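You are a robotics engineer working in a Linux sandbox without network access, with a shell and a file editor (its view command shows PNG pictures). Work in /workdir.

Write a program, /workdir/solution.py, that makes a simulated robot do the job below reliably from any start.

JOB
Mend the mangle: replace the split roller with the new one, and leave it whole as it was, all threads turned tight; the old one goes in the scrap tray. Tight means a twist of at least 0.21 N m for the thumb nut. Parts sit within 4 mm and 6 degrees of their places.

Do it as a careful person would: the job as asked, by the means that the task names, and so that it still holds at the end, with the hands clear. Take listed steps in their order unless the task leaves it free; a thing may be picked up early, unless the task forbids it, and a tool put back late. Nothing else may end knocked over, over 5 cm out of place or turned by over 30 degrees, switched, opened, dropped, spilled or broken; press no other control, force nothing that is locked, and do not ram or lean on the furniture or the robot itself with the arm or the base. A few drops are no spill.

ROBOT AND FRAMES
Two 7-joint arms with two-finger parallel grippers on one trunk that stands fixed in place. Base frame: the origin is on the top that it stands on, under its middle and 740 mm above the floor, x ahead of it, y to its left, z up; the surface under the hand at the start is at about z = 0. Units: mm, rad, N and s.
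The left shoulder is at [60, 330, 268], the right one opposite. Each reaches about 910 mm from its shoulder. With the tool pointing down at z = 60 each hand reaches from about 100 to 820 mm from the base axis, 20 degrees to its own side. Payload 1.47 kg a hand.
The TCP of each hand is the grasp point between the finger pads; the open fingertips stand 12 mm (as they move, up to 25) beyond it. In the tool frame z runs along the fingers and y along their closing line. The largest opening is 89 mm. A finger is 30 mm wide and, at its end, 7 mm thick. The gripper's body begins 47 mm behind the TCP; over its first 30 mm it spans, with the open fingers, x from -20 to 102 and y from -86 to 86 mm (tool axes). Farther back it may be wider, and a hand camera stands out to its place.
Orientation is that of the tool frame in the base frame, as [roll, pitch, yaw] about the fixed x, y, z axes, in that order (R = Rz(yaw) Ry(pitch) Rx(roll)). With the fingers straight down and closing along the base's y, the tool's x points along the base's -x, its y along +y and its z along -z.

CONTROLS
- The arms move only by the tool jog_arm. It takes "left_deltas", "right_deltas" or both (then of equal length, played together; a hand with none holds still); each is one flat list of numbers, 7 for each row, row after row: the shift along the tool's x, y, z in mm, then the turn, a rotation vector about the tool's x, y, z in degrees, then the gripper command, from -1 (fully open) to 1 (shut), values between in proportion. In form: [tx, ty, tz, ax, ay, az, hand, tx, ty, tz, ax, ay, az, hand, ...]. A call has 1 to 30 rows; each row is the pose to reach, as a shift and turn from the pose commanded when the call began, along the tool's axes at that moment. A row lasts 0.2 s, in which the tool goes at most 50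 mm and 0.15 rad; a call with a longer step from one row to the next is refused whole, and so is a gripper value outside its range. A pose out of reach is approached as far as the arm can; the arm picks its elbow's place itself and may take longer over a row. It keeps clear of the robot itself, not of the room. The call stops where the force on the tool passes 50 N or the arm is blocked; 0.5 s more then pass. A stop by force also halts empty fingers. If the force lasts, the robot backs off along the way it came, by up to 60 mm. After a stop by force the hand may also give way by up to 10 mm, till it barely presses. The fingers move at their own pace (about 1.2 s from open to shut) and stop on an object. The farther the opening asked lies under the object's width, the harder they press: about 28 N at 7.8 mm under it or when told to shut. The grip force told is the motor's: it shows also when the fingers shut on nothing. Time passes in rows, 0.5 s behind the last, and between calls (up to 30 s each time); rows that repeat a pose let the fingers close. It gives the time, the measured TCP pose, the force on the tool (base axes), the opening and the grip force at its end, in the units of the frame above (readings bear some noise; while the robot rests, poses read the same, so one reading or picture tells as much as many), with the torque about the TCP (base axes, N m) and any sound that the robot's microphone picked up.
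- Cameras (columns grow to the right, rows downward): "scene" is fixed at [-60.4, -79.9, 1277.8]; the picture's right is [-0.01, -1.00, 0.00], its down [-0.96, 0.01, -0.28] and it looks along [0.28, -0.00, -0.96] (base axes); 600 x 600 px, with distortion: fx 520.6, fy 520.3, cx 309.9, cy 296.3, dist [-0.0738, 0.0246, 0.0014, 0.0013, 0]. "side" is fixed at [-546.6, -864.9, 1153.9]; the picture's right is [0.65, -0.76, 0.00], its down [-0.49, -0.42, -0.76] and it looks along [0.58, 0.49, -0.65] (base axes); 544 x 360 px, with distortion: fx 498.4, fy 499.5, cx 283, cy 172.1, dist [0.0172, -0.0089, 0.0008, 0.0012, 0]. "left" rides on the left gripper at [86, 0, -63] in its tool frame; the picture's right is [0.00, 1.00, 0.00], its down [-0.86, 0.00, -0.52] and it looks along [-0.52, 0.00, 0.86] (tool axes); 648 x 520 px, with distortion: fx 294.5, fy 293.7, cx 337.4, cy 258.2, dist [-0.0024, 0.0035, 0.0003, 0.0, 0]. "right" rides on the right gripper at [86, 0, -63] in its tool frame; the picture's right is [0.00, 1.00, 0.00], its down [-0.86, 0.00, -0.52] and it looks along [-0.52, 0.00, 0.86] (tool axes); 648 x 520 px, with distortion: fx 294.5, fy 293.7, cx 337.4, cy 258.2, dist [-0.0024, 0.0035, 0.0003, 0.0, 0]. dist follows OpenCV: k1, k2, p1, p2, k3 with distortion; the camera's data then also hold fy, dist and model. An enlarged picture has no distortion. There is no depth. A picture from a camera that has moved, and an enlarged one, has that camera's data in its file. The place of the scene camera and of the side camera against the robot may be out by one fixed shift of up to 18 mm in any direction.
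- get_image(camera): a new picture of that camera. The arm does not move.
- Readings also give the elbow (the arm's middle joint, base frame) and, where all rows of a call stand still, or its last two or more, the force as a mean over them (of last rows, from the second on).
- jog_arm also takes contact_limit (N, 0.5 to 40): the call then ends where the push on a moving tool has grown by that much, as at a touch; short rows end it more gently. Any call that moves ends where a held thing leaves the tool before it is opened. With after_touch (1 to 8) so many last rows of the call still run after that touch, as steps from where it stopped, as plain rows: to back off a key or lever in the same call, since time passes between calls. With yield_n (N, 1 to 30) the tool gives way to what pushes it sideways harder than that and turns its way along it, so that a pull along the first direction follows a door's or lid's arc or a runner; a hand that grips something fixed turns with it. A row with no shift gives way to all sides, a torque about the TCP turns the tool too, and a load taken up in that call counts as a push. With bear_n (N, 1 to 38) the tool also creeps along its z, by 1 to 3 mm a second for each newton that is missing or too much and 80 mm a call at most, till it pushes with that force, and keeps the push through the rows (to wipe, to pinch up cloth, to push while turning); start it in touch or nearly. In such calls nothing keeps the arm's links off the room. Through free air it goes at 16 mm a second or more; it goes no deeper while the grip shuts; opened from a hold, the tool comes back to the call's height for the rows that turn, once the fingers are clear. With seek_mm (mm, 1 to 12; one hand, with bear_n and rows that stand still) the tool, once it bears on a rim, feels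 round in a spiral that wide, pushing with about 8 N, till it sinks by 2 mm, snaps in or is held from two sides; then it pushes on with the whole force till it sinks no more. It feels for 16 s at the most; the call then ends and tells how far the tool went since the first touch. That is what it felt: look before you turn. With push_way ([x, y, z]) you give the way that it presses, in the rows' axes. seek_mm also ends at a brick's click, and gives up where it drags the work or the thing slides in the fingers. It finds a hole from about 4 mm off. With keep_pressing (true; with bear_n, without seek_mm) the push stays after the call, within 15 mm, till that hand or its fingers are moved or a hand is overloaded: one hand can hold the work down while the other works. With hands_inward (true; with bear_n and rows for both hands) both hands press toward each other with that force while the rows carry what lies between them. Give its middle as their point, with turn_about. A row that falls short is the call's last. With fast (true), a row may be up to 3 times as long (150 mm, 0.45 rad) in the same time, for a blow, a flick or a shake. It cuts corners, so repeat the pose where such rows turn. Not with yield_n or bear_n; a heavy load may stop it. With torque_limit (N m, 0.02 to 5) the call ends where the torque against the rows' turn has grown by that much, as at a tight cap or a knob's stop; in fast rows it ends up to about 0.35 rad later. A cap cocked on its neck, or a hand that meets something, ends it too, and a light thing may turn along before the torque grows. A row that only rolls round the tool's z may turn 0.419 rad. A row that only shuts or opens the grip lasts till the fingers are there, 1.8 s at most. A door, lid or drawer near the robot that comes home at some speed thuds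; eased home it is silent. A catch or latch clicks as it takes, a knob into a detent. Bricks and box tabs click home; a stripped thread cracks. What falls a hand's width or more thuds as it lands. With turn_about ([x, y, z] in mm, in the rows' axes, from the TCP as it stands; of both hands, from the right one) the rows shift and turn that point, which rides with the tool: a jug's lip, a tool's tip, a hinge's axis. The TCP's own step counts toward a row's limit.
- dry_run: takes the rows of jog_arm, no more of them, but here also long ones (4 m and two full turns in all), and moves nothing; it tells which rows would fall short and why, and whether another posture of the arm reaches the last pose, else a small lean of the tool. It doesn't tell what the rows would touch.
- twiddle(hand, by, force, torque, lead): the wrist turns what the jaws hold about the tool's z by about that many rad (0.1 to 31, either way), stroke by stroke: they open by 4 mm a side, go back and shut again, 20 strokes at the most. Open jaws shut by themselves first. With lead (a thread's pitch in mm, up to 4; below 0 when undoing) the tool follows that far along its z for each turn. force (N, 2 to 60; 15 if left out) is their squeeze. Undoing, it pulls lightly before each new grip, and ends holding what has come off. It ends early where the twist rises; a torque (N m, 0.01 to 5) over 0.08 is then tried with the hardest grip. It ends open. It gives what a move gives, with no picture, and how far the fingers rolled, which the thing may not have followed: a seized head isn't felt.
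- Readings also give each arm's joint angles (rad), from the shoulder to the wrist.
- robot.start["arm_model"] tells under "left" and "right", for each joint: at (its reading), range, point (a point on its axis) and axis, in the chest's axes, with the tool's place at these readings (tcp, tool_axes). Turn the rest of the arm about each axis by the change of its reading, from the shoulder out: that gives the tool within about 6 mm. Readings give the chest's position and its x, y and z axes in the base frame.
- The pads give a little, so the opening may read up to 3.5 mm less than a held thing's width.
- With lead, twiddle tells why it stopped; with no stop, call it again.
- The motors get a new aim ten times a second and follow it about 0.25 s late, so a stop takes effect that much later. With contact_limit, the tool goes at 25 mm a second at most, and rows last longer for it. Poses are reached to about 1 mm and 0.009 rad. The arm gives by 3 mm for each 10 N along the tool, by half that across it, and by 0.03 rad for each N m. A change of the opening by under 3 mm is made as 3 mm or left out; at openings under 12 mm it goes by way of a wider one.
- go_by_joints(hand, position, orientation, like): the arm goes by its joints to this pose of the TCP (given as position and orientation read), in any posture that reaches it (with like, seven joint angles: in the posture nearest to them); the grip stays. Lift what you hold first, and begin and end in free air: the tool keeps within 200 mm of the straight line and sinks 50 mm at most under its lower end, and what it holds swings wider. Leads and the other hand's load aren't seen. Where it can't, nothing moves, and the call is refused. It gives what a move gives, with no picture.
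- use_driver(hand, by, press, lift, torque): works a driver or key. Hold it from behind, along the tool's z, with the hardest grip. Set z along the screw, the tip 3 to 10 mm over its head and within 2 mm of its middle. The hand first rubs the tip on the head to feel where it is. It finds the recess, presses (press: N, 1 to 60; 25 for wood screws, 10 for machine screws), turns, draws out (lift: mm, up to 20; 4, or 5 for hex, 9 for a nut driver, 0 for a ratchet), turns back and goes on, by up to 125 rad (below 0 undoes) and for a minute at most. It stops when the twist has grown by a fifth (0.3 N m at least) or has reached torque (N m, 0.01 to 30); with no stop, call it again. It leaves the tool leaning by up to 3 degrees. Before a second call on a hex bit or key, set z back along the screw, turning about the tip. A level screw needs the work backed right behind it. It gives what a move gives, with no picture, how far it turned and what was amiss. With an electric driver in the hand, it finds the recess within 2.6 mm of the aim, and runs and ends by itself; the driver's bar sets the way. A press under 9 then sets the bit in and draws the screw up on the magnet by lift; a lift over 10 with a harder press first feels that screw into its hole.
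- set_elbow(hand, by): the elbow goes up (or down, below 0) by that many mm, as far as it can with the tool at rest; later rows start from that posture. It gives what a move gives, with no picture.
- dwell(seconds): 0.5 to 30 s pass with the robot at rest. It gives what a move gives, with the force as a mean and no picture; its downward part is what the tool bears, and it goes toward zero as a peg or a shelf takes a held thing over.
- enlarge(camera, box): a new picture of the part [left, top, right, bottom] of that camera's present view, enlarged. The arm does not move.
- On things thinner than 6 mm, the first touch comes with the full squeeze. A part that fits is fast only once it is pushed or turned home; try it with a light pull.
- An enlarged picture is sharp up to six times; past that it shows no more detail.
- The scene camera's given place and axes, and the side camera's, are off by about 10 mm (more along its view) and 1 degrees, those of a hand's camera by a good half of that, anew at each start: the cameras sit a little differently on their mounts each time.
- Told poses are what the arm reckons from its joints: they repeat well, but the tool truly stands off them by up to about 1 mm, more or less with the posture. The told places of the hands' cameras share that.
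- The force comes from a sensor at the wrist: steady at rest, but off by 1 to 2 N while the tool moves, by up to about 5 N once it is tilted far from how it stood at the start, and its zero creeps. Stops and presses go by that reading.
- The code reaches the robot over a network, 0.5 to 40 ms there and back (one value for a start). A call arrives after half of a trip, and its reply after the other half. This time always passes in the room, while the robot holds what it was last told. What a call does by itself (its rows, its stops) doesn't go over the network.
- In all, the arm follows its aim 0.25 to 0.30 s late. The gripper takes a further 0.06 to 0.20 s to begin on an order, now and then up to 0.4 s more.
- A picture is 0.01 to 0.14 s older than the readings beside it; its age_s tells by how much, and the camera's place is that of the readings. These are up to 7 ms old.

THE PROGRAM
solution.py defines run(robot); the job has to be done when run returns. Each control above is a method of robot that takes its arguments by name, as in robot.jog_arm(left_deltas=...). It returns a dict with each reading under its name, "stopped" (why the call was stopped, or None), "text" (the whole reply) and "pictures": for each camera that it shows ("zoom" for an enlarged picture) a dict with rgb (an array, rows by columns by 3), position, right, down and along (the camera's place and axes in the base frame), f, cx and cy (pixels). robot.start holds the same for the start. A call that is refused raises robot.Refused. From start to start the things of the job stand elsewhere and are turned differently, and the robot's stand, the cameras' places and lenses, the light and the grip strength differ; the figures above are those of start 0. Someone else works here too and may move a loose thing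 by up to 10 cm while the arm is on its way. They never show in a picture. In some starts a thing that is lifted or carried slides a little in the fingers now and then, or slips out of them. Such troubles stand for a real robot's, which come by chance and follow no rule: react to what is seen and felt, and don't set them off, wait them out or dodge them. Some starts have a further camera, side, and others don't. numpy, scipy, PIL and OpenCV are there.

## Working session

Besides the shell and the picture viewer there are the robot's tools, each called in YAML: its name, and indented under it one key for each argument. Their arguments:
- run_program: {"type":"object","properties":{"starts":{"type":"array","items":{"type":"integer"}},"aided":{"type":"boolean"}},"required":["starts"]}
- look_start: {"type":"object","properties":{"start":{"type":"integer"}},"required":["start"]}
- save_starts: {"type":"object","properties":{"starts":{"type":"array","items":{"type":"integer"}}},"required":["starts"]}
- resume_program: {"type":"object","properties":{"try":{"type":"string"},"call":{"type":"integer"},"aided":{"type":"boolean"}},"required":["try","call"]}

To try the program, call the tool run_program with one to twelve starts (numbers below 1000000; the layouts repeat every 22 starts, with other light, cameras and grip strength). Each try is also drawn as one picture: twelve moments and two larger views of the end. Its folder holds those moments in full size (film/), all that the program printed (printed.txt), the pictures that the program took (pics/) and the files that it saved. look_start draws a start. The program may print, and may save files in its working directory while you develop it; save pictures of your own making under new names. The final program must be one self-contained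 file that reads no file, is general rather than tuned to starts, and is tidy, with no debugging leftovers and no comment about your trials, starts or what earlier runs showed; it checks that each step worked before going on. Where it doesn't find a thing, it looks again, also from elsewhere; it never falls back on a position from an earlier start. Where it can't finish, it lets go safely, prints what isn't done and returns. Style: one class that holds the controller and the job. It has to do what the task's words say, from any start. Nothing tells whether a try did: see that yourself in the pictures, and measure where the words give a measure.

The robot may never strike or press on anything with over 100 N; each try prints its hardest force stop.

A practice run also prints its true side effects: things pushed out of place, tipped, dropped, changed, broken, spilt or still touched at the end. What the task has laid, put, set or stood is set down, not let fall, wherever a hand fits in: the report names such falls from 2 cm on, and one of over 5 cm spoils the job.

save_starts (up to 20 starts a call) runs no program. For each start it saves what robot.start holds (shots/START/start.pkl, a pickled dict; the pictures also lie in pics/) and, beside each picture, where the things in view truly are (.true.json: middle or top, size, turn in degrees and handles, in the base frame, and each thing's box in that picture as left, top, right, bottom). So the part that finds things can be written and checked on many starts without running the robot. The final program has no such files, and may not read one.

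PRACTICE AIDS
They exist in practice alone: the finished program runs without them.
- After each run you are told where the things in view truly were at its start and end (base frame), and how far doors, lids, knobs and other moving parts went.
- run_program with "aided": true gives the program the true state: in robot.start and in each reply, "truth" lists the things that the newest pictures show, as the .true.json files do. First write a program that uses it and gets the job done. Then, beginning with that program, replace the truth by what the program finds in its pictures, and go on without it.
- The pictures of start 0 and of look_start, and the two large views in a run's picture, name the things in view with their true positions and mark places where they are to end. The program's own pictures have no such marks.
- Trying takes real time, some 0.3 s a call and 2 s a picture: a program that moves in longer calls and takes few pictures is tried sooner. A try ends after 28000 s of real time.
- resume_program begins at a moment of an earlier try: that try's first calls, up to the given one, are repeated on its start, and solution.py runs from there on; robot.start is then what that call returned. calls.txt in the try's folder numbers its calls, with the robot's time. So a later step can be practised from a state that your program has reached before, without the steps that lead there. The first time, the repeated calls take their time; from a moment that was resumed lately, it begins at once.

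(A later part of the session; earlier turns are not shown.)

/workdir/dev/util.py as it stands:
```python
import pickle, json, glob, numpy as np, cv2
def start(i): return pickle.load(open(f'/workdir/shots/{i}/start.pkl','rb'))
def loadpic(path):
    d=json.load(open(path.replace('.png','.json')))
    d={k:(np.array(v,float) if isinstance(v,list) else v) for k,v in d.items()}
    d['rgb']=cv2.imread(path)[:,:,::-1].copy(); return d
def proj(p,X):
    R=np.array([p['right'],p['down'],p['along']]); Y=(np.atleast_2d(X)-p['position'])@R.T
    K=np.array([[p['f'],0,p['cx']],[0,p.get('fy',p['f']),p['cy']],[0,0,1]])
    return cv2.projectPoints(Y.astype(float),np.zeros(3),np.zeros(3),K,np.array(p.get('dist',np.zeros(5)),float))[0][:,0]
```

```bash
cd /workdir; wc -l dev/*; cat dev/mock.py; cat dev/ed.py dev/build.py dev/log.py dev/lg.sh dev/sweep.sh dev/mlog.py; ls; ls tries 2>/dev/null | tail -30
```

```text
    51 dev/base.py
     5 dev/build.py
     6 dev/dims.pkl
    14 dev/e1.py
     6 dev/e2.py
     7 dev/ed.py
     4 dev/first.py
    80 dev/fitdims.py
    21 dev/kin0.py
     3 dev/lg.sh
    97 dev/log.py
    19 dev/mkresume.py
    11 dev/mlog.py
   286 dev/mock.py
    62 dev/models0.py
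     9 dev/mont.py
  1632 dev/plain.py
    15 dev/reach.py
    42 dev/rec.py
    12 dev/state.py
    11 dev/sweep.sh
     8 dev/t1.py
    15 dev/t2.py
    21 dev/t3.py
    38 dev/t4.py
    23 dev/t5.py
    26 dev/t6.py
    14 dev/t7.py
    10 dev/util.py
  2548 total
"""Offline stand-in for the robot: kinematics, crude contacts, crude pictures."""
import sys, time, math, importlib.util, itertools, traceback, os
sys.path.insert(0,'/workdir/dev')
import numpy as np, cv2
cv2.setNumThreads(1)
from scipy.spatial.transform import Rotation
from types import SimpleNamespace as R
spec=importlib.util.spec_from_file_location('plain',os.environ.get('PLAIN','/workdir/dev/plain.py')); P=importlib.util.module_from_spec(spec); spec.loader.exec_module(P)
from reach import truth
from util import start
DEG=math.pi/180
np.set_printoptions(precision=2,suppress=True,linewidth=200)
COL=dict(table=(150,178,135),floor=(150,85,40),blue=(50,70,115),wood=(228,185,120),pale=(222,216,208),brass=(205,175,60),steel=(110,110,112),old=(160,115,50),black=(35,35,33),white=(240,232,228),tray=(195,190,188),red=(190,50,40))
def faces_of(body):
    if not hasattr(body,'faces'):
        body.faces=[]
        for pl in body.planes:
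            on=body.corners[np.abs(body.corners@pl[:3]+pl[3])<1e-2]
            if len(on)<3: continue
            c=on.mean(0); u=on[0]-c; u/=np.linalg.norm(u); v=np.cross(pl[:3],u)
            body.faces.append((on[np.argsort(np.arctan2((on-c)@v,(on-c)@u))],pl))
    return body.faces
class Refused(Exception): pass
class Mock:
    Refused=Refused
    def __init__(s,i,seed=0,trouble=0.0,verbose=False):
        s.rng=np.random.default_rng(seed*100+i); s.st=start(i); s.t=0; s.verbose=verbose; s.trouble=trouble
        s.calls=0; s.pics=0; s.notes=[]; s.cpu=0; s.cpu0=None; s.keep=None; s.shove=int(os.environ.get("SHOVE",0))
        chest=P.shift(*s.st['chest position']); chest[:3,:3]=Rotation.from_matrix(np.array(s.st['chest axes']).T).as_matrix()
        s.arms={h:P.arm_of(s.st['arm_model'][h],chest) for h in P.HANDS}
        s.q={h:np.array(s.st[h+'_joint angles'],float) for h in P.HANDS}
        s.cmd={h:s.fk(h) for h in P.HANDS}; s.meas=dict(s.cmd)
        s.off={h:P.shift(*s.rng.normal(size=3)*0.4) for h in P.HANDS}
        s.w={h:88.8 for h in P.HANDS}; s.F={h:np.zeros(3) for h in P.HANDS}; s.Tz={h:0.0 for h in P.HANDS}
        s.mount={h:P.pose_of(np.r_[s.rng.normal(size=3)*3.3,s.rng.normal(size=3)*0.006]) for h in P.HANDS}
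        s.cam=P.shift(86,0,-63); s.cam[:3,:3]=Rotation.from_matrix(np.array([[0,1,0],[-0.8555,0,-0.518],[-0.518,0,0.8555]]).T).as_matrix()
        T={t['name']:t for t in truth(i)}; B=i%22 in(6,10,12,16)
        m=T['mangle frame']; s.M=P.upright(*m['centre'][:2],0,m['yaw']*DEG)
        n=T['new roller']; rest={1:(350,-250),5:(300,-400),6:(850,50),7:(300,-500),10:(850,50),18:(300,-500)}.get(i%22,n['centre'][:2])
        s.RT=P.upright(*rest,0,math.pi/2*B); tr=T['scrap']
        def th(name,kind,pose,colour,seat=None): return R(name=name,kind=kind,form=kind.form,pose=pose,colour=colour,seat=seat,hand=None,held=None,turns=0.0,threaded=False,twist=0.0)
        s.things=[th('frame',P.FRAME,s.M,'pale'),th('tray',P.TRAY,P.upright(*tr['top'][:2],0,(tr['yaw']+90)*DEG),'tray'),th('rest',P.REST,s.RT,'wood'),
                  th('leaflet',P.LEAFLET,s.RT@P.upright(265,-50,0,-math.pi/2),'pale')]
        for name,kind,seat in P.STACK:
            s.things.append(th(name,kind,s.M@seat,{id(P.NUT):'brass',id(P.BAR):'wood',id(P.SPRING):'steel',id(P.BLOCK):'brass'}[id(kind)],seat))
            if kind is P.NUT: s.things[-1].threaded=True; s.things[-1].twist=0.25
        s.things+=[th('old',P.ROLLER,s.M@P.ROLLER_SEAT,'old',P.ROLLER_SEAT),th('new',P.ROLLER,P.upright(*n['centre'],n['yaw']*DEG),'pale',P.ROLLER_SEAT)]
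        s.table=P.box((-420,350),(-310,940),(-20,0)); s.floor=P.box((-3000,3000),(-3000,3000),(-760,-740))
        s.start=s.reply(pictures=P.HANDS); s.start['arm_model']=s.st['arm_model']; s.cpu0=time.process_time()
    def note(s,text):
        if not s.notes or s.notes[-1][1][:30]!=text[:30]:
            s.notes.append((s.calls,text)); print('   !! call',s.calls,'t %.0f'%s.t,text)
    def fk(s,h,q=None): return P.link_poses(s.arms[h],s.q[h] if q is None else q)[6]@s.arms[h].tool
    def true(s,h): return s.off[h]@s.meas[h]
    def held(s,h): return next((t for t in s.things if t.hand==h),None)
    def enter(s):
        d=time.process_time()-s.cpu0; s.cpu+=d; s.t+=min(d,30); s.calls+=1
        if s.verbose and d>3: print('      cpu %.1f before call'%d,s.calls)
    def reply(s,stopped=None,text='',pictures=()):
        r=dict(stopped=stopped,t=s.t,text=text,pictures={h:s.render(h) for h in pictures})
        r['chest position']=s.st['chest position']; r['chest axes']=s.st['chest axes']
        for h in P.HANDS:
            r[h+'_position']=s.meas[h][:3,3].round(1).tolist(); r[h+'_orientation']=list(Rotation.from_matrix(s.meas[h][:3,:3]).as_euler('xyz').round(3))
            t=s.held(h); f=s.F[h]-(P.UP*t.kind.weight if t and not t.threaded else 0)
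            r[h+'_force']=(f+s.rng.normal(size=3)*0.25).round(1).tolist(); r[h+'_ft_torque']=[0,0,round(-s.Tz[h]+s.rng.normal()*0.005,2)]
            r[h+'_width']=round(s.w[h],1); r[h+'_finger_force']=28.0 if t else 0.0; r[h+'_joint angles']=list(s.q[h].round(3))
        s.cpu0=time.process_time()
        return r
    # pictures
    def render(s,h):
        s.pics+=1
        W,H,f,cx,cy=648,520,294.5,337.4,258.2; C=s.true(h)@s.cam@s.mount[h]; back=P.inverse(C)
        img=np.zeros((H,W,3),np.float32); inv=np.zeros((H,W),np.float32); X=(np.arange(W,dtype=np.float32)-cx)/f; Y=(np.arange(H,dtype=np.float32)-cy)/f
        light=np.array([0.3,0.2,0.93])
        def draw(body,pose,colour):
            T=back@pose
            for pts,pl in faces_of(body):
                n=T[:3,:3]@pl[:3]; d=pl[3]-n@T[:3,3]
                if d<=0: continue
                q=P.moved(T,pts)
                if q[:,2].min()<8:
                    if q[:,2].max()<8: continue
                    out=[]
                    for a,b in zip(q,np.roll(q,-1,0)):
                        if a[2]>=8: out.append(a)
                        if (a[2]>=8)!=(b[2]>=8): out.append(a+(b-a)*(8-a[2])/(b[2]-a[2]))
                    q=np.array(out)
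                px=q[:,:2]/q[:,2:]*f+(cx,cy)
                x0,y0=np.maximum(np.floor(px.min(0)).astype(int)-1,0); x1,y1=np.minimum(np.ceil(px.max(0)).astype(int)+2,(W,H))
                if x1<=x0 or y1<=y0: continue
                xs=np.arange(x0,x1,dtype=np.float32)[None]; ys=np.arange(y0,y1,dtype=np.float32)[:,None]
                e=np.roll(px,-1,0)-px; L=np.linalg.norm(e,axis=1); sg=np.sign((px[:,0]*e[:,1]-px[:,1]*e[:,0]).sum())
                m=np.ones((y1-y0,x1-x0),bool)
                for p,v,l in zip(px,e,L):
                    if l>1e-6: m&=(np.float32(sg*v[0]/l)*(ys-np.float32(p[1]))-np.float32(sg*v[1]/l)*(xs-np.float32(p[0])))>=-0.01
                z=-(n[0]*X[None,x0:x1]+n[1]*Y[y0:y1,None]+n[2])/d
                m&=z>inv[y0:y1,x0:x1]
                inv[y0:y1,x0:x1][m]=z[m]; img[y0:y1,x0:x1][m]=np.array(COL[colour])*(0.72+0.28*(pose[:3,:3]@pl[:3])@light)
        draw(s.floor,np.eye(4),'floor'); draw(s.table,s.RT,'table')
        for t in s.things:
            for b in t.form.solids:
                c=t.colour
                if t.name=='frame': c=b.colour or ('steel' if b.radius<20 else 'pale')
                elif t.kind is P.ROLLER and b.colour is None: c='steel'
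                draw(b,t.pose,c)
        for b in P.finger_shape(s.w[h]).solids[:6]: draw(b,s.true(h),'black')
        for g in P.HANDS:
            balls=P.arm_balls(s.arms[g],s.q[g],P.hand_balls(s.w[g]) if g!=h else np.zeros((0,4)))
            for c,r,l in zip(P.moved(back,balls.centres),balls.radii,balls.links):
                if c[2]>r+20 and (g!=h or l<4):
                    u,v=c[:2]/c[2]*f+(cx,cy); rr=r*f/c[2]; x0,y0,x1,y1=max(0,int(u-rr)),max(0,int(v-rr)),min(W,int(u+rr)+1),min(H,int(v+rr)+1)
                    if x1>x0 and y1>y0:
                        m=(np.hypot(np.arange(x0,x1)[None]-u,np.arange(y0,y1)[:,None]-v)<rr)&(1/(c[2]-r/2)>inv[y0:y1,x0:x1])
                        inv[y0:y1,x0:x1][m]=1/(c[2]-r/2); img[y0:y1,x0:x1][m]=COL['white']
        img=cv2.GaussianBlur(img,(0,0),0.8)+s.rng.standard_normal((H,W,3),np.float32)*2
        told=s.meas[h]@s.cam; rgb=np.clip(img,0,255).astype(np.uint8)
        if s.keep: cv2.imwrite(f'{s.keep}/{s.calls:03d}_{h}.png',rgb[:,:,::-1])
        return dict(rgb=rgb,position=told[:3,3],right=told[:3,0],down=told[:3,1],along=told[:3,2],f=f,cx=cx,cy=cy)
    def get_image(s,camera):
        s.enter(); s.t+=0.05; return {k:v for k,v in s.reply(pictures=[camera]).items() if k in('pictures','text','stopped')}
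    def dwell(s,seconds):
        s.enter(); s.t+=seconds; return s.reply()
    # physics
    def support(s,t,pose):
        """height at which the part's origin is stopped"""
        L=P.inverse(s.M)@pose
        if abs(L[0,3])<150 and abs(L[1,3])<80 and t.seat is not None:
            seats=[x.seat for x in s.things if x.kind is t.kind]
            ends=[[e,0,0] for e in (-120,120)] if P.is_long(t.kind) else [[0,0,0]] if t.kind is P.NUT else [[e,0,0] for e in (-12,12)]
            miss=min(np.abs(P.moved(L,ends)[::d,:2]-P.moved(seat,ends)[:,:2]).max() for seat in seats for d in ((1,-1) if P.is_long(t.kind) else (1,)))
            if t.inside or miss<{id(P.BAR):1.4,id(P.NUT):0.6}.get(id(t.kind),t.kind.play*1.2):
                if L[2,3]<t.kind.entry-0.3: t.inside=True
                if L[2,3]>t.kind.entry+0.3: t.inside=False
                return t.seat[2,3]+6*(t.kind is P.NUT)
            return t.kind.entry
        L=P.inverse(s.things[1].pose)@pose
        stand=-(t.form.corners@pose[2,:3]).min()
        if abs(L[0,3])<155 and abs(L[1,3])<55: return stand+4
        return stand
    def fingers(s,h,g):
        want=(1-g)*44.5; t=s.held(h); T=s.true(h); w0=s.w[h]
        if t and want>t.kind.width+0.5:
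            t.hand=None; s.F[h]=np.zeros(3); s.Tz[h]=0
            if not t.threaded: s.land(t)
            t=None
        if t: return 0
        s.w[h]=want
        for t in s.things[4:]:
            L=P.inverse(T)@t.pose; c=P.moved(L,(0,0,t.kind.pinch-3*(P.tilt(t.pose)>0.5 and not P.is_long(t.kind))))
            if P.is_long(t.kind) and abs(L[0,0])>0.3: c=c-L[:3,0]*c[0]/L[0,0]*(abs(c[0])<90)
            if t.hand is None and want<t.kind.width<=w0+1 and abs(c[1])<8 and abs(c[0])<14 and -5<c[2]<26:
                if t.name.endswith('spring') and s.things[6].hand is None and P.gap(s.things[6].pose,s.M@s.things[6].seat)[0]<5: continue
                yaw=0 if t.kind is P.NUT else -math.asin(L[1,0])*np.sign(L[0,0]) if P.is_long(t.kind) else 0
                yaw=-yaw
                if abs(yaw)>0.3: continue
                inside=P.gap(t.pose,s.M@t.seat)[0]<12 or t.threaded
                t.inside=inside
                if abs(c[1])>3 or abs(yaw)>0.05: s.note(f'sloppy grip of {t.name}: {c} {yaw:.3f}')
                if not t.threaded: L=P.shift(c[0],0,c[2])@P.turn(z=-yaw*(t.kind is not P.ROLLER))@P.shift(*-c)@L
                t.hand,t.held=h,L; s.w[h]=t.kind.width; break
        return abs(s.w[h]-w0)/75+0.25 if abs(s.w[h]-w0)>1 else 0
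    def land(s,t):
        z=s.support(t,t.pose)
        if t.name=='new' and P.gap(t.pose,s.RT)[0]<60: z=34
        if t.pose[2,3]-z>3: s.note(f'{t.name} fell {t.pose[2,3]-z:.0f}')
        fell=t.pose[2,3]-z>10
        if len(t.kind.rests)>1 and z<60:
            rest=max(t.kind.rests,key=lambda r:r[2,:3]@t.pose[2,:3])
            if rest[2,:3]@t.pose[2,:3]<0.985: s.note(f'{t.name} let go tilted')
            if fell and t.kind is P.BLOCK: rest=t.kind.rests[s.rng.integers(6)]; t.pose=P.upright(*t.pose[:2,3],0,s.rng.uniform(0,6.28))@rest
            else: t.pose=P.upright(*t.pose[:2,3],0,P.heading(t.pose@P.inverse(rest)))@rest
        else: t.pose=P.upright(*t.pose[:2,3],z,P.heading(t.pose))
        if t.inside and t.kind is P.NUT: t.threaded,t.turns,t.twist=True,6.0,0.0
    def step(s,h,goal,rolled):
        arm=s.arms[h]; q=s.q[h][None]
        for _ in range(4): q,ok=P.step_towards(arm,q,goal[None])
        lim=np.array(s.st['arm_model'][h]['range']).T; q=np.clip(q[0],lim[0]+0.02,lim[1]-0.02); q[3]=max(q[3],0.45)
        s.q[h]=q; pose=s.fk(h); short=P.gap(pose,goal)[0]>3 or P.gap(pose,goal)[1]>0.05
        pose=pose@P.pose_of(np.r_[s.rng.normal(size=3)*0.3,s.rng.normal(size=3)*(0.003,0.003,0.002)]); s.F[h]=np.zeros(3); t=s.held(h)
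        if t:
            want=s.off[h]@pose@t.held
            if t.kind is P.NUT and not t.threaded and t.inside and want[2,3]<224.5 and rolled>0: t.threaded,t.turns,t.twist=True,6.0,0.0
            if t.threaded:
                t.turns-=rolled/2/math.pi
                t.twist=max(0,-t.turns*2*math.pi*0.6); s.Tz[h]=t.twist
                seat=min((s.M@x.seat for x in s.things if x.kind is P.NUT),key=lambda x:P.gap(x,t.pose)[0])
                t.pose=P.raised(seat,min(6,max(t.turns,0))); d=t.pose[:3,3]-want[:3,3]
                if t.turns>6 and d[2]<-0.3: t.threaded=False; t.pose=want
                else: s.F[h]=d*(6.7,6.7,3.3); pose=P.shift(*d)@pose
            else:
                pen=s.support(t,want)-want[2,3]
                if pen>0: s.F[h]=np.array([0,0,3.3*pen]); pose=P.raised(pose,pen); want=P.raised(want,pen)
                t.pose=want
        s.meas[h]=pose
        return short
    def check(s,h):
        t=s.held(h); b=P.arm_balls(s.arms[h],s.q[h],P.hand_balls(s.w[h])); mv=b.links>0
        if (b.centres[:,2]-b.radii)[mv].min()<-1: s.note(f'{h} hits table')
        for x in s.things:
            if x.hand is None:
                room=P.room_to_boxes(b.centres,b.radii,x.kind.boxes,x.pose)
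                if room[mv].min()<(-3.4 if x.kind is P.NUT or x.kind is P.BLOCK else -1.5): s.note(f'{h} link {b.links[mv][room[mv].argmin()]} hits {x.name} by {-room[mv].min():.1f}')
                if t and not t.inside and not t.threaded:
                    pts=P.moved(P.inverse(x.pose)@t.pose,t.form.points[::5])
                    d=max(P.depth_in(body,pts).max() for body in x.form.solids)
                    if d>3.2+3*(x.name=='rest'): s.note(f'{t.name} hits {x.name} by {d:.1f}')
        o=P.HANDS[1-P.HANDS.index(h)]; ob=P.arm_balls(s.arms[o],s.q[o],P.hand_balls(s.w[o]))
        if P.room_to_balls(b.centres[mv],b.radii[mv],ob.centres,ob.radii)<0: s.note('arms meet')
    def rows(s,left_deltas,right_deltas,limit=True):
        h='left' if left_deltas is not None else 'right'; rows=np.array(left_deltas or right_deltas,float).reshape(-1,7)
        if not 1<=len(rows)<=30 or np.abs(rows[:,6]).max()>1 or not np.isfinite(rows).all(): raise Refused(f'bad rows {len(rows)} {rows[:,6]}')
        poses=[P.pose_of(np.r_[r[:3],r[3:6]*DEG]) for r in rows]
< truncated lines 243-244 >
...x_of(P.inverse(a)@b); roll=np.linalg.norm(six[3:5])<1e-3
            if limit and (np.linalg.norm(six[:3])>50 or np.linalg.norm(six[3:])>(0.419 if roll else 0.15)): raise Refused(f'long step {six}')
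        return h,rows,poses
    def jog_arm(s,left_deltas=None,right_deltas=None,contact_limit=None,torque_limit=None,bear_n=None,seek_mm=None):
        s.enter()
        if seek_mm:
            h='left' if left_deltas else 'right'; t=s.held(h); seat=min((s.M@x.seat for x in s.things if x.kind is P.NUT),key=lambda x:P.gap(x,t.pose)[0])
            s.cmd[h]=P.shift(*seat[:3,3]+(0,0,5)-t.pose[:3,3])@s.meas[h]; t.inside=True; s.step(h,s.cmd[h],0); s.cmd[h]=s.meas[h]; s.t+=5; return s.reply('sank')
        pass; h,rows,poses=s.rows(left_deltas,right_deltas); base=s.cmd[h]; f0=s.F[h].copy(); t0=s.Tz[h]; stopped=None; text=''; prev=np.eye(4); t_in=s.t
        for r,rel in zip(rows,poses):
            lastz=s.meas[h][2,3]; six=P.six_of(P.inverse(prev)@rel); d=np.linalg.norm(six[:3]); wait=s.fingers(h,r[6])
            s.t+=max(0.2,d/25*(contact_limit is not None),wait*(d<1e-6 and np.linalg.norm(six[3:])<1e-6))
            n=max(1,math.ceil(d/0.5) if contact_limit else 1,math.ceil(abs(six[5])/0.03) if torque_limit else 1)
            for k in range(1,n+1):
                goal=base@prev@P.pose_of(six*k/n)
                if s.step(h,goal,six[5]/n): text='fell short'; s.note(f'{h} fell short')
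                s.cmd[h]=goal if not text else s.fk(h)
                if np.linalg.norm(s.F[h])>50: stopped='force'; s.note('force stop')
                if contact_limit and np.linalg.norm(s.F[h]-f0)>contact_limit and np.linalg.norm(s.F[h])>np.linalg.norm(f0): stopped='contact'
                if torque_limit and s.Tz[h]-t0>torque_limit: stopped='torque'
                if stopped: break
            prev=rel; s.check(h); t=s.held(h)
            if t and not t.inside and not t.threaded and d>20 and s.rng.random()<s.trouble:
                if s.rng.random()<0.5: s.note(f'(trouble) {t.name} slips out'); t.hand=None; s.w[h]=0; s.land(t)
                else: s.note(f'(trouble) {t.name} slides'); t.held=P.shift(*s.rng.uniform(-4,4,3)*(1,0,0.5))@P.turn(y=s.rng.uniform(-.06,.06))@t.held
            if not t and d>20 and s.meas[h][2,3]>300 and s.rng.random()<s.trouble/5:
                loose=[x for x in s.things[4:] if x.hand is None and x.pose[2,3]<25]
                if loose: x=loose[s.rng.integers(len(loose))]; x.pose=P.shift(*s.rng.uniform(-40,40,2))@x.pose@P.turn(z=s.rng.uniform(-.4,.4)); s.note(f'(trouble) {x.name} moved')
            if not t and s.shove:
                for x in s.things[4:]:
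                    if x.hand is None and x.pose[2,3]<25 and P.gap(x.pose,s.meas[h])[0]<110 and s.meas[h][2,3]<lastz-5 and s.shove and s.rng.random()<0.5:
                        for _ in range(50):
                            a=s.rng.uniform(0,6.28); new=P.shift(*s.rng.uniform(30,100)*np.array([math.cos(a),math.sin(a)]))@x.pose@P.turn(z=s.rng.uniform(-.4,.4))
                            if x.kind is P.BLOCK: new=P.upright(*new[:2,3],0,P.heading(new))@x.kind.rests[s.rng.choice([0,1,2,1,2,3,4,5])]
                            pts=P.moved(new,x.form.points[::3])
                            if all(P.room_to_boxes(pts,np.zeros(len(pts)),o.kind.boxes,o.pose).min()>8 for o in s.things if o is not x) and P.depth_in(s.table,P.moved(P.inverse(s.RT),pts*(1,1,0)-(0,0,10))).min()>0:
                                x.pose=new; s.shove-=1; s.note(f'(trouble) {x.name} shoved, tilt {P.tilt(new)/DEG:.0f} x up {new[2,0]:.1f}'); break
            if stopped: break
        s.t+=0.5+0.5*bool(stopped)
        if s.verbose>1: print(f'      {s.calls} t {s.t:.1f} +{s.t-t_in:.1f} {h} {len(rows)} rows ->',s.meas[h][:3,3].round(1),'yaw %.0f'%(P.heading(s.meas[h])/DEG),'w',round(s.w[h]),stopped or '',[f.name for f in traceback.extract_stack()[:-1] if f.name not in('jog','drive','<module>','run','mend','one')][-3:])
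        return s.reply(stopped,text)
    def dry_run(s,left_deltas=None,right_deltas=None):
        s.enter(); h,rows,poses=s.rows(left_deltas,right_deltas,False); poses=[s.cmd[h]@p for p in poses]
        path=[p for a,b in zip([s.cmd[h]]+poses,poses) for p in P.straight(a,b)]
        return s.reply(text='every row is in reach' if P.follow(s.arms[h],s.q[h],[path])[1].all() else 'row would fall short')
    def go_by_joints(s,hand,position,orientation,like=None):
        s.enter(); goal=P.shift(*position); goal[:3,:3]=Rotation.from_euler('xyz',orientation).as_matrix(); q=np.array(like)[None]
        for _ in range(10): q,ok=P.step_towards(s.arms[hand],q,goal[None])
        if not ok[0]: raise Refused('no posture')
        for qq in np.linspace(s.q[hand],q[0],20): s.q[hand]=qq; s.step(hand,s.fk(hand),0); s.check(hand)
        s.cmd[hand]=goal; s.t+=3.5
        if s.verbose>1: print(f'      {s.calls} t {s.t:.1f} {hand} by joints',q[0])
        return s.reply()
    def verdict(s):
        bad=[]
        for t in s.things[4:]:
            if t.name=='old':
                if np.abs(P.moved(P.inverse(s.things[1].pose),t.pose[:3,3])-(0,0,26)).max()>15: bad.append('old')
            elif min(P.gap(s.M@x.seat,t.pose)[0] for x in s.things if x.kind is t.kind)>4 or t.hand: bad.append(t.name)
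            elif t.kind is P.NUT and t.twist<0.23: bad.append('loose')
        return bad
def one(i,seed=0,trouble=0.0,verbose=0,keep=None):
    m=Mock(i,seed,trouble,verbose); m.keep=keep; t=time.time()
    if verbose<1: P.print=lambda x:None if x.startswith('Done') else print('   ',m.calls,x)
    else: P.print=lambda x:print(f'  [{m.calls} t {m.t:.0f} cpu {m.cpu:.0f}]',x)
    try: P.run(m)
    except Exception: traceback.print_exc()
    print(f'== start {i}: bad {m.verdict()} notes {len(m.notes)} sim {m.t:.0f} cpu {m.cpu:.0f} calls {m.calls} pics {m.pics} real {time.time()-t:.0f}',flush=True)
    return m
if __name__=='__main__':
    import argparse; a=argparse.ArgumentParser(); a.add_argument('starts',type=int,nargs='*'); a.add_argument('-v',type=int,default=0); a.add_argument('-s',type=int,default=0); a.add_argument('-t',type=float,default=0); a.add_argument('-k'); a=a.parse_args()
    if a.k: os.system(f'rm -rf {a.k}; mkdir -p {a.k}')
    for i in a.starts: one(i,a.s,a.t,a.v,a.k)
def sub(path,a,b,n=1):
    path={'M':'src/60_mender.py','V':'src/30_vision.py','T':'src/20_things.py','G':'src/50_grips.py','A':'src/40_arms.py','S':'src/35_search.py','H':'src/00_head.py'}.get(path,path)
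    s=open(path).read(); assert s.count(a)>=1,(path,a); assert n==0 or s.count(a)==n,(path,a,s.count(a)); open(path,'w').write(s.replace(a,b))
def method(name,text,path='src/60_mender.py'):
    import re
    s=open(path).read(); m=re.search(r'    def %s\(.*?(?=\n\n    (def |# ---|@)|\n\n\ndef )'%name,s,re.S); assert m,name
    open(path,'w').write(s[:m.start()]+text.strip('\n')+s[m.end():])
import glob,sys
s=''.join(open(f).read().rstrip('\n')+'\n\n\n' for f in sorted(glob.glob('/workdir/src/*.py'))).rstrip('\n')+'\n'
open('/workdir/dev/plain.py','w').write(s)
for f in sys.argv[1:]: s+='\n\n'+open(f'/workdir/dev/{f}.py').read()
open('/workdir/solution.py','w').write(s)
import pickle, sys, time, traceback
np.set_printoptions(precision=2, suppress=True, linewidth=250)
LOG = open("log.txt", "w", buffering=1)
FITS, REPLIES, STATES, NOW = [], [], {}, Record(n=0, pic=0, cpu=time.process_time(), total=0.0, mender=None, tries=0)
KINDS = dict(FRAME=FRAME, NUT=NUT, BAR=BAR, SPRING=SPRING, BLOCK=BLOCK, ROLLER=ROLLER, TRAY=TRAY, REST=REST, LEAFLET=LEAFLET)
CAM = shift(86.25, 0, -63.2) @ turn(z=math.pi / 2) @ turn(x=-31.12 * DEG)
_print = print
def print(*a):
    _print(f"[{NOW.n}]", *a); _print("#####", *a, file=LOG)
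    if str(a[0]).startswith("Trying"):
        NOW.tries += 1
        if NOW.tries > 7: raise KeyError("too many tries")
def note(*a): _print("     ", *a, file=LOG)
def callers(n=3):
    return ">".join([f.name for f in traceback.extract_stack()[:-2] if f.name not in ("jog", "drive", "<module>", "run", "mend", "call", "<genexpr>", "wrapped_", "found_")][-n:])
def brief(pose):
    e = Rotation.from_matrix(pose[:3, :3]).as_euler("xyz", degrees=True)
    return "(%.1f %.1f %.1f | %.1f %.1f %.1f)" % (*pose[:3, 3], *e)
def state_of(m):
    d = {k: v for k, v in m.__dict__.items() if k in ("openings", "mounts", "doubt", "shunned", "waiting", "arms", "aims")}
    d["bare"] = np.packbits(m.bare)
    d["things"] = [{k: v for k, v in t.__dict__.items() if k != "kind"} for t in m.things]
    return pickle.dumps(d)
class Logged:
    def __init__(self, robot):
        self.r, self.start, self.Refused = robot, robot.start, robot.Refused
        REPLIES.append({k: v for k, v in robot.start.items() if k != "pictures"})
        for p in robot.start.get("pictures", {}).values(): p["call"] = NOW.n
    def __getattr__(self, name):
        def call(**kw):
            cpu = time.process_time() - NOW.cpu; NOW.total += cpu
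            hand = kw.get("hand") or kw.get("camera") or ("left" if "left_deltas" in kw else "right")
            if NOW.mender is not None and (name == "get_image" or "contact_limit" in kw or True): STATES[NOW.n] = state_of(NOW.mender)
            NOW.n += 1
            if NOW.mender is not None and NOW.mender.reply.get("t", 0) - self.start.get("t", 0) > 1100: raise KeyError("too long")
            try: r = getattr(self.r, name)(**kw)
            except self.Refused as e:
                note("REFUSED", name, e); raise
            REPLIES.append({**{k: v for k, v in r.items() if k not in ("pictures",)}, "name": name, "kw": kw})
            for p in r.get("pictures", {}).values(): p["call"] = NOW.n
            rows = np.array(kw.get(hand + "_deltas", [])).reshape(-1, 7)
            extra = {k: v for k, v in kw.items() if "limit" in k or k in ("bear_n", "seek_mm", "yield_n")}
            if name == "dry_run": s = f"{len(rows)} rows " + ("SHORT " + r["text"][:300].replace("\n", "|") if "fall short" in r["text"] else "ok")
            elif name == "get_image":
                s = ""
            else:
                o = np.degrees(r[hand + "_orientation"])
                s = (f"{len(rows)}r {rows[-1, :6].round(1).tolist()} " if len(rows) else "") + f"{extra or ''} -> {r[hand + '_position']} ({o[0] % 360 - 180:.1f} {o[1]:.1f} {o[2]:.1f}) F{r.get(hand + '_mean force', r[hand + '_force'])} T{r[hand + '_ft_torque']} w{r[hand + '_width']} {str(r['stopped'] or '').replace('stopped in row ', 'STOP ')[:(7 if 'as much as was asked' in str(r['stopped']) else 400)]}"
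                odd = [l for l in r.get("text", "").split("\n") if not l.startswith(("t:", "left", "right", "chest", "stops so")) and l.strip() and not r["stopped"] and name != "get_image"]
                if odd: s += " TEXT " + "|".join(odd)[:400]
            _print(f"{NOW.n} t{r.get('t', 0):.0f}" + (f" cpu{cpu:.1f}" if cpu > 0.5 else ""), hand[0].upper(), name[:4], callers(2), s, file=LOG)
            if name == "get_image" and "truth" in r: note("truth", [(t["name"][-6:], *t.get("centre", t.get("top")), t["yaw"]) for t in r["truth"] if t["name"][-5:] not in ("scrap",) and "crank" not in t["name"]])
            NOW.cpu = time.process_time()
            return r
        return call
_view_of, _fit_pose = view_of, fit_pose
def view_of(picture):
    view = _view_of(picture); view.call = picture.get("call"); view.picture = {k: v for k, v in picture.items() if k != "rgb"}
    return view
def fit_pose(views, form, pose, spread, pivot=None, others=(), sweep=True):
    fit = _fit_pose(views, form, pose, spread, pivot, others, sweep)
    name = next((k for k, kind in KINDS.items() if kind.form.solids[0].radius == form.solids[0].radius), "?")
    six = six_of(inverse(pose) @ fit.pose)
    if callers(1) != "fitted": note("fit", callers(1), name, [v.call for v in views], brief(fit.pose), "moved", six[:3], six[3:] / DEG, "share %.2f n %d" % (fit.share, fit.count))
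    edges = [visible_edges(v, form, fit.pose, others) for v in views]
    FITS.append(dict(n=NOW.n, name=name, who=callers(1), guess=pose, pose=fit.pose, share=fit.share, count=fit.count, spread=spread, pivot=pivot,
                     views=[(v.call, v.hand, v.pose, e.pixels.astype(np.float32), e.outline) for v, e in zip(views, edges)]))
    return fit
_mm = Mender.measure_mangle
def wrapped_(self, view):
    seen = _mm(self, view)
    six = six_of(inverse(CAM) @ self.mounts[view.hand])
    note("mangle", brief(self.frame.pose), "seen", None if seen is None else brief(seen), "mount", six[:3], six[3:] / DEG)
    return seen
Mender.measure_mangle = wrapped_
_find = Mender.find
def found_(self, thing, views, radius=None):
    first, before = len(FITS), thing.pose
    ok = _find(self, thing, views, radius)
    note("find", thing.name, ok, radius, [v.call for v in views][-3:], brief(thing.pose) if ok else "", "was", None if before is None else brief(before), "shares", sorted({round(float(f["share"]), 2) for f in FITS[first:]})[::-1][:3])
    return ok
Mender.find = found_
def restore(m, blob):
    d = pickle.loads(blob)
    m.bare = np.unpackbits(d.pop("bare"))[:m.bare.size].reshape(m.bare.shape) > 0
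    for t, s in zip(m.things, d.pop("things")): t.__dict__.update(s)
    m.__dict__.update(d)
def body(m): m.mend()
def run(robot):
    try:
        NOW.mender = Mender(Logged(robot))
        body(NOW.mender)
    except Exception:
        print(traceback.format_exc())
    finally:
        print("cpu %.0f t %s" % (NOW.total, NOW.mender.reply.get("t")))
        pickle.dump(dict(fits=FITS, replies=REPLIES, states=STATES), open("record.pkl", "wb"))
#!/bin/bash
# lg.sh TRY FROM TO [grep -v pattern]
awk -v a=$2 -v b=$3 '/^[0-9]+ /{n=$1} n>=a && n<=b' $(ls $1/log.txt /workdir/runs/$1*/log.txt 2>/dev/null) | grep -v "truth\|dry_\|get_ \|fit fitted${4:+\|$4}" | sed -E 's/jog_ //; s/\[[-0-9., ]*\] (.*)->/\1->/; s/contact_limit/cl/; s/torque_limit/tl/; s/, /,/g; s/ +/ /g' | cut -c1-${W:-170}
#!/bin/bash
# usage: sweep.sh name "starts" [mock args]
n=$1; st=($2); shift; shift
cp /workdir/dev/plain.py /tmp/plain_$n.py
export PLAIN=/tmp/plain_$n.py OMP_NUM_THREADS=1 PYTHONWARNINGS=ignore
a=(); b=()
for i in "${!st[@]}"; do if (( i % 2 )); then b+=(${st[$i]}); else a+=(${st[$i]}); fi; done
python3 /workdir/dev/mock.py ${a[@]} "$@" > /tmp/sw_${n}_a.txt 2>&1 &
python3 /workdir/dev/mock.py ${b[@]} "$@" > /tmp/sw_${n}_b.txt 2>&1
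wait
cat /tmp/sw_${n}_a.txt /tmp/sw_${n}_b.txt
"""mock run with the logging wrapper: mlog.py START seed trouble dir"""
import sys,os
d=sys.argv[4] if len(sys.argv)>4 else '/tmp/ml'; os.system(f'rm -rf {d}; mkdir -p {d}/pics'); os.chdir(d)
open('p.py','w').write(open('/workdir/dev/plain.py').read()+'\n\n'+open('/workdir/dev/log.py').read())
os.environ['PLAIN']=d+'/p.py'; sys.path.insert(0,'/workdir/dev')
import mock
m=mock.Mock(int(sys.argv[1]),int(sys.argv[2]),float(sys.argv[3])); m.keep=d+'/pics'
note=m.note
def both(t): mock.P.note('!!',t); note(t)
m.note=both
mock.P.run(m); print(m.verdict())
dev
pics
runs
shots
solution.py
src
start0
summ.py
```

```bash
cd /workdir; ls runs; W=200 dev/lg.sh 017_start6 236 275; cat dev/rec.py
```

```text
003_start16
004_start16
005_start16
006_start16
007_start16
008_start16
009_start0
009_start1
009_start2
009_start7
010_start12
010_start16
011_start4
012_start4
013_start4
014_start4
015_start4
016_start4
017_start2
017_start6
017_start7
 find first bearing block True 150 [236] (568.9 325.5 14.6 | -80.0 90.0 0.0) was (569.1 325.1 14.6 | -80.0 90.0 0.0) shares [0.72,0.71,0.7]
237 t495 cpu1.2 L take>grip 1r -> [577.2,374.3,29.2] (-0.1 -44.9 -100.0) F[0.09,-0.37,1.31] T[0.11,0.01,-0.02] w30.1 
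238 t496 L rise>move 4r -> [576.9,374.9,88.2] (-0.2 -44.7 -99.9) F[0.2,-0.1,-0.6] T[0.11,0.0,-0.01] w30.1 
239 t500 L carry>go 13r -> [325.5,309.1,109.1] (-0.2 44.9 -100.6) F[0.2,-0.4,-0.9] T[-0.04,0.01,0.05] w30.1 
 fit measure_load BLOCK [240] (328.0 323.8 60.1 | 0.1 0.0 79.5) moved [0.88 0.05 0.14] [-0.01 -0.1 -0. ] share 0.83 n 109
 fit measure_load BLOCK [240] (328.0 323.8 59.7 | 0.1 1.8 79.5) moved [ 0.91 0.06 -0.2 ] [-0.04 1.67 0. ] share 0.95 n 110
241 t501 L set_down>move 3r -> [324.5,308.1,60.5] (-0.2 46.6 -100.4) F[0.4,-0.4,-1.1] T[-0.01,0.03,0.08] w30.1 
242 t503 L set_down>lower 12r {'cl': 3} -> [325.8,308.0,49.6] (-0.1 46.6 -100.4) F[0.4,-0.5,0.3] T[-0.02,0.01,0.06] w30.1 STOP 10
243 t505 L let_go>grip 1r -> [325.8,308.0,49.6] (-0.1 46.6 -100.3) F[0.38,-0.41,0.13] T[0.02,0.01,0.07] w40.3 
244 t506 L let_go>move 3r -> [324.7,307.7,129.5] (-0.0 46.4 -100.4) F[0.4,-0.2,0.2] T[-0.01,0.01,0.07] w40.3 
245 t511 L approach>go 20r -> [327.6,323.8,135.9] (-0.1 0.0 169.7) F[0.6,-0.1,0.7] T[0.01,0.08,0.02] w40.3 
 find first bearing block True 150 [246] (329.1 323.2 -0.0 | 0.0 0.0 79.1) was (328.0 324.0 0.0 | 0.0 0.0 79.6) shares [0.83,0.82,0.62]
248 t512 L take>move 2r -> [328.6,322.8,101.9] (-0.1 -0.1 169.2) F[0.2,0.0,0.7] T[-0.02,0.02,0.02] w40.3 
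249 t514 L take>move 10r {'cl': 5} -> [329.5,323.3,55.9] (-0.2 0.0 169.2) F[0.5,-0.3,0.6] T[0.03,0.06,0.02] w40.3 
 find first bearing block True 150 [250] (329.2 323.7 -0.0 | -0.0 0.0 80.8) was (329.1 323.2 -0.0 | 0.0 0.0 79.1) shares [0.71,0.54,0.47]
251 t517 cpu1.4 L take>grip 1r -> [329.6,323.3,56.2] (-0.1 0.1 169.2) F[0.62,-0.22,0.71] T[0.02,0.08,0.03] w29.1 
252 t518 L rise>move 3r -> [329.1,322.9,116.0] (-0.2 0.0 169.2) F[0.7,0.1,-0.6] T[0.0,0.07,0.02] w29.1 
253 t525 L carry>go 30r -> [497.8,69.4,377.2] (-0.0 0.0 42.0) F[0.3,0.0,-0.9] T[-0.01,0.03,0.02] w29.1 
254 t528 L carry>go 10r -> [509.6,-35.2,310.0] (-0.0 -0.1 109.5) F[0.8,-0.2,-0.5] T[0.02,0.09,0.02] w29.1 
 fit measure_load BLOCK [255] (509.6 -35.2 253.3 | 0.2 -0.1 19.5) moved [ 0.01 -0.09 -0.74] [ 0.1 -0.05 -0.02] share 0.84 n 122
 fit measure_load BLOCK [255] (509.8 -35.4 252.6 | 1.1 -0.1 19.4) moved [ 0.05 -0.38 -1.41] [ 0.95 -0.11 -0.04] share 0.88 n 121
 fit measure_mangle FRAME [255] (396.8 -75.9 -0.3 | -0.2 -0.1 19.6) moved [ 0.93 -0.28 -0.26] [-0.21 -0.04 -0. ] share 0.76 n 473
 mangle (396.0 -75.9 -0.0 | -0.0 -0.0 19.6) seen (396.7 -75.9 -0.2 | -0.2 -0.0 19.6) mount [-1.68 -3.66 0.48] [-0.27 -0.3 0.35]
256 t529 L feel_in>move 1r -> [509.6,-35.1,310.1] (0.1 0.6 109.5) F[0.4,-0.1,-0.5] T[0.01,0.05,0.02] w29.1 
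257 t530 L feel_in>move 4r -> [508.7,-35.0,261.1] (0.1 0.6 109.4) F[0.5,-0.2,-0.4] T[0.04,0.05,0.02] w29.1 
258 t533 L feel_in>lower 27r {'cl': 4} -> [509.6,-35.6,232.9] (0.1 0.2 109.5) F[1.0,-2.3,-0.3] T[-0.07,0.08,0.04] w29.1 STOP 13
259 t537 L feel_in>lower 19r {'cl': 8} -> [509.6,-35.6,198.0] (0.0 0.3 109.6) F[0.3,-1.3,1.2] T[0.04,0.03,0.06] w29.1 STOP 16
260 t539 L feel_in>lower 8r {'cl': 8} -> [509.6,-35.6,197.9] (-0.1 0.5 109.6) F[0.1,-0.7,1.4] T[0.02,0.04,0.06] w29.1 STOP 6 
261 t542 L rise>move 14r {'cl': 9.3} -> [509.4,-34.5,263.6] (0.0 0.5 109.5) F[0.6,-0.3,-1.0] T[0.04,0.07,0.01] w29.1 
262 t543 L rise>move 2r -> [509.8,-35.3,310.0] (0.0 0.5 109.5) F[0.6,-0.4,-0.7] T[0.05,0.06,0.01] w29.1 
263 t545 L carry>go 3r -> [509.0,-34.8,311.1] (-0.1 -0.2 109.5) F[0.5,-0.2,-0.5] T[0.02,0.04,0.02] w29.1 
 fit measure_load BLOCK [264] (509.1 -34.9 254.1 | 0.4 -0.2 19.5) moved [-0.07 -0.23 -0.31] [ 0.14 -0.06 -0.02] share 0.89 n 122
 fit measure_load BLOCK [264] (509.1 -35.0 253.6 | 1.2 -0.2 19.5) moved [-0.06 -0.3 -0.71] [ 0.9 -0.07 0. ] share 0.88 n 121
 fit measure_mangle FRAME [264] (396.5 -76.1 -0.1 | -0.3 -0.0 19.6) moved [ 0.38 -0.44 -0.13] [-0.31 -0.01 0.03] share 0.80 n 479
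 mangle (396.0 -75.8 -0.0 | -0.0 -0.0 19.6) seen (396.4 -76.1 -0.1 | -0.3 -0.0 19.7) mount [-1.74 -3.58 0.46] [-0.25 -0.29 0.34]
265 t546 L feel_in>move 1r -> [509.1,-34.9,310.7] (0.3 0.1 110.1) F[0.5,-0.3,-0.7] T[0.03,0.06,0.02] w29.1 
266 t547 L feel_in>move 4r -> [508.6,-33.9,262.3] (0.1 0.4 109.5) F[0.5,-0.1,-0.5] T[0.0,0.05,0.03] w29.1 
267 t549 L feel_in>lower 28r {'cl': 4} -> [509.2,-35.2,246.4] (0.2 0.9 109.6) F[1.1,-2.4,-1.2] T[-0.1,0.05,0.04] w29.1 STOP 9 
268 t554 L feel_in>lower 22r {'cl': 8} -> [509.8,-35.6,197.8] (-0.1 0.6 109.6) F[1.8,-4.3,-1.0] T[-0.02,-0.01,0.06] w29.1 STOP 21
269 t556 L feel_in>lower 7r {'cl': 8} -> [509.7,-35.7,197.8] (-0.1 0.5 109.6) F[1.9,-4.5,-1.1] T[-0.01,0.0,0.06] w29.1 STOP 5 
270 t559 L rise>move 14r {'cl': 9.3} -> [509.0,-33.5,263.9] (-0.0 0.4 109.6) F[0.6,-0.1,-0.8] T[0.0,0.08,0.02] w29.1 
271 t560 L rise>move 2r -> [509.5,-33.6,310.3] (0.1 0.3 109.6) F[0.5,-0.3,-0.5] T[0.03,0.06,0.02] w29.1 
 fit measure_load BLOCK [272] (509.6 -34.3 253.2 | 0.1 -0.1 19.6) moved [ 0. -0.11 -0.1 ] [ 0.14 -0.05 -0.01] share 0.88 n 121
 fit measure_load BLOCK [272] (509.6 -34.3 252.9 | 0.8 -0.1 19.6) moved [ 0.02 -0.1 -0.38] [ 0.8 -0.04 -0.01] share 0.88 n 120
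273 t561 L feel_in>move 1r -> [510.3,-32.8,311.4] (0.4 0.8 110.1) F[0.3,-0.2,-0.7] T[0.02,0.02,0.02] w29.1 
274 t562 L feel_in>move 4r -> [509.4,-33.2,262.5] (0.4 0.8 110.1) F[0.4,-0.1,-0.5] T[0.02,0.03,0.02] w29.1 
275 t565 L feel_in>lower 28r {'cl': 4} -> [510.1,-34.5,237.7] (0.5 1.3 109.5) F[0.5,-2.0,-1.0] T[-0.07,0.02,0.04] w29.1 STOP 11
import sys,pickle,glob,json,numpy as np,cv2
sys.path.insert(0,'/workdir/dev')
from plain import *
from util import loadpic
np.set_printoptions(precision=2,suppress=True,linewidth=200)
def load(name):
    d=glob.glob(f'/workdir/runs/{name}*')[0]; r=Record(**pickle.load(open(d+'/record.pkl','rb'))); r.dir=d
    first=r.replies[0].get('first',0)
    files=sorted((f for f in glob.glob(d+'/pics/*.png') if not f.split('/')[-1].startswith('000')),key=lambda f:int(f.split('/')[-1].split('_')[0]))
    calls=[i+first for i,x in enumerate(r.replies) if x.get('name') in('get_image','enlarge')]
    files=files[len(files)-len(calls):]
    r.files={(c,r.replies[c-first]['kw']['camera']):f for c,f in zip(calls,files)}
    for h in HANDS: r.files[0,h]=f'{d}/pics/000_{h}.png'
    r.first=first
    return r
def tool_of(x,h):
    p=shift(*x[h+'_position']); p[:3,:3]=Rotation.from_euler('xyz',x[h+'_orientation']).as_matrix(); return p
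def reading(r,c):
    c-=r.first
    while 'left_position' not in r.replies[c]: c-=1
    return r.replies[c]
def overlay(r,f,scale=1.5,crop=False,k=0):
    c,h,pose,px,out=f['views'][k]; v=view_of(loadpic(r.files[c,h]))
    im=cv2.resize(v.rgb,None,fx=scale,fy=scale,interpolation=cv2.INTER_CUBIC)
    for q,o in zip(px,out): cv2.circle(im,tuple(int(v) for v in np.rint(((q+0.5)*scale-0.5)*16)),12,(255,0,0) if o else (255,0,255),-1,cv2.LINE_AA,4)
    if crop and len(px):
        a=np.maximum((px.min(0)-25)*scale,0).astype(int); b=((px.max(0)+25)*scale).astype(int); im=im[a[1]:b[1],a[0]:b[0]].copy()
    cv2.putText(im,'%d %s %s %.2f n%d'%(c,f['name'],f['who'][-8:],f['share'],f['count']),(3,14),0,0.5,(255,255,0),1)
    return im
def sheet(ims,cols,path='/workdir/pics/m.png'):
    h=max(i.shape[0] for i in ims); w=max(i.shape[1] for i in ims); ims=[np.pad(i,((0,h-i.shape[0]),(0,w-i.shape[1]),(0,0))) for i in ims]
    while len(ims)%cols: ims.append(ims[0]*0)
    cv2.imwrite(path,np.vstack([np.hstack(ims[i:i+cols]) for i in range(0,len(ims),cols)])[:,:,::-1])
if __name__=='__main__':
    r=load(sys.argv[1]); scale=float(sys.argv[2]); cols=int(sys.argv[3]); ims=[]
    for a in sys.argv[4:]:
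        c,_,name=a.partition(':'); crop=name.endswith('+'); name=name.rstrip('+')
        fs=[f for f in r.fits if f['n']==int(c) and f['name'].startswith(name)]
        if fs:
            f=max(fs,key=lambda f:f['share']); ims+=[overlay(r,f,scale,crop,k) for k in range(len(f['views']))]
        else: ims.append(cv2.resize(loadpic([v for k,v in r.files.items() if k[0]==int(c)][0])['rgb'],None,fx=scale,fy=scale))
    sheet(ims,cols)
```

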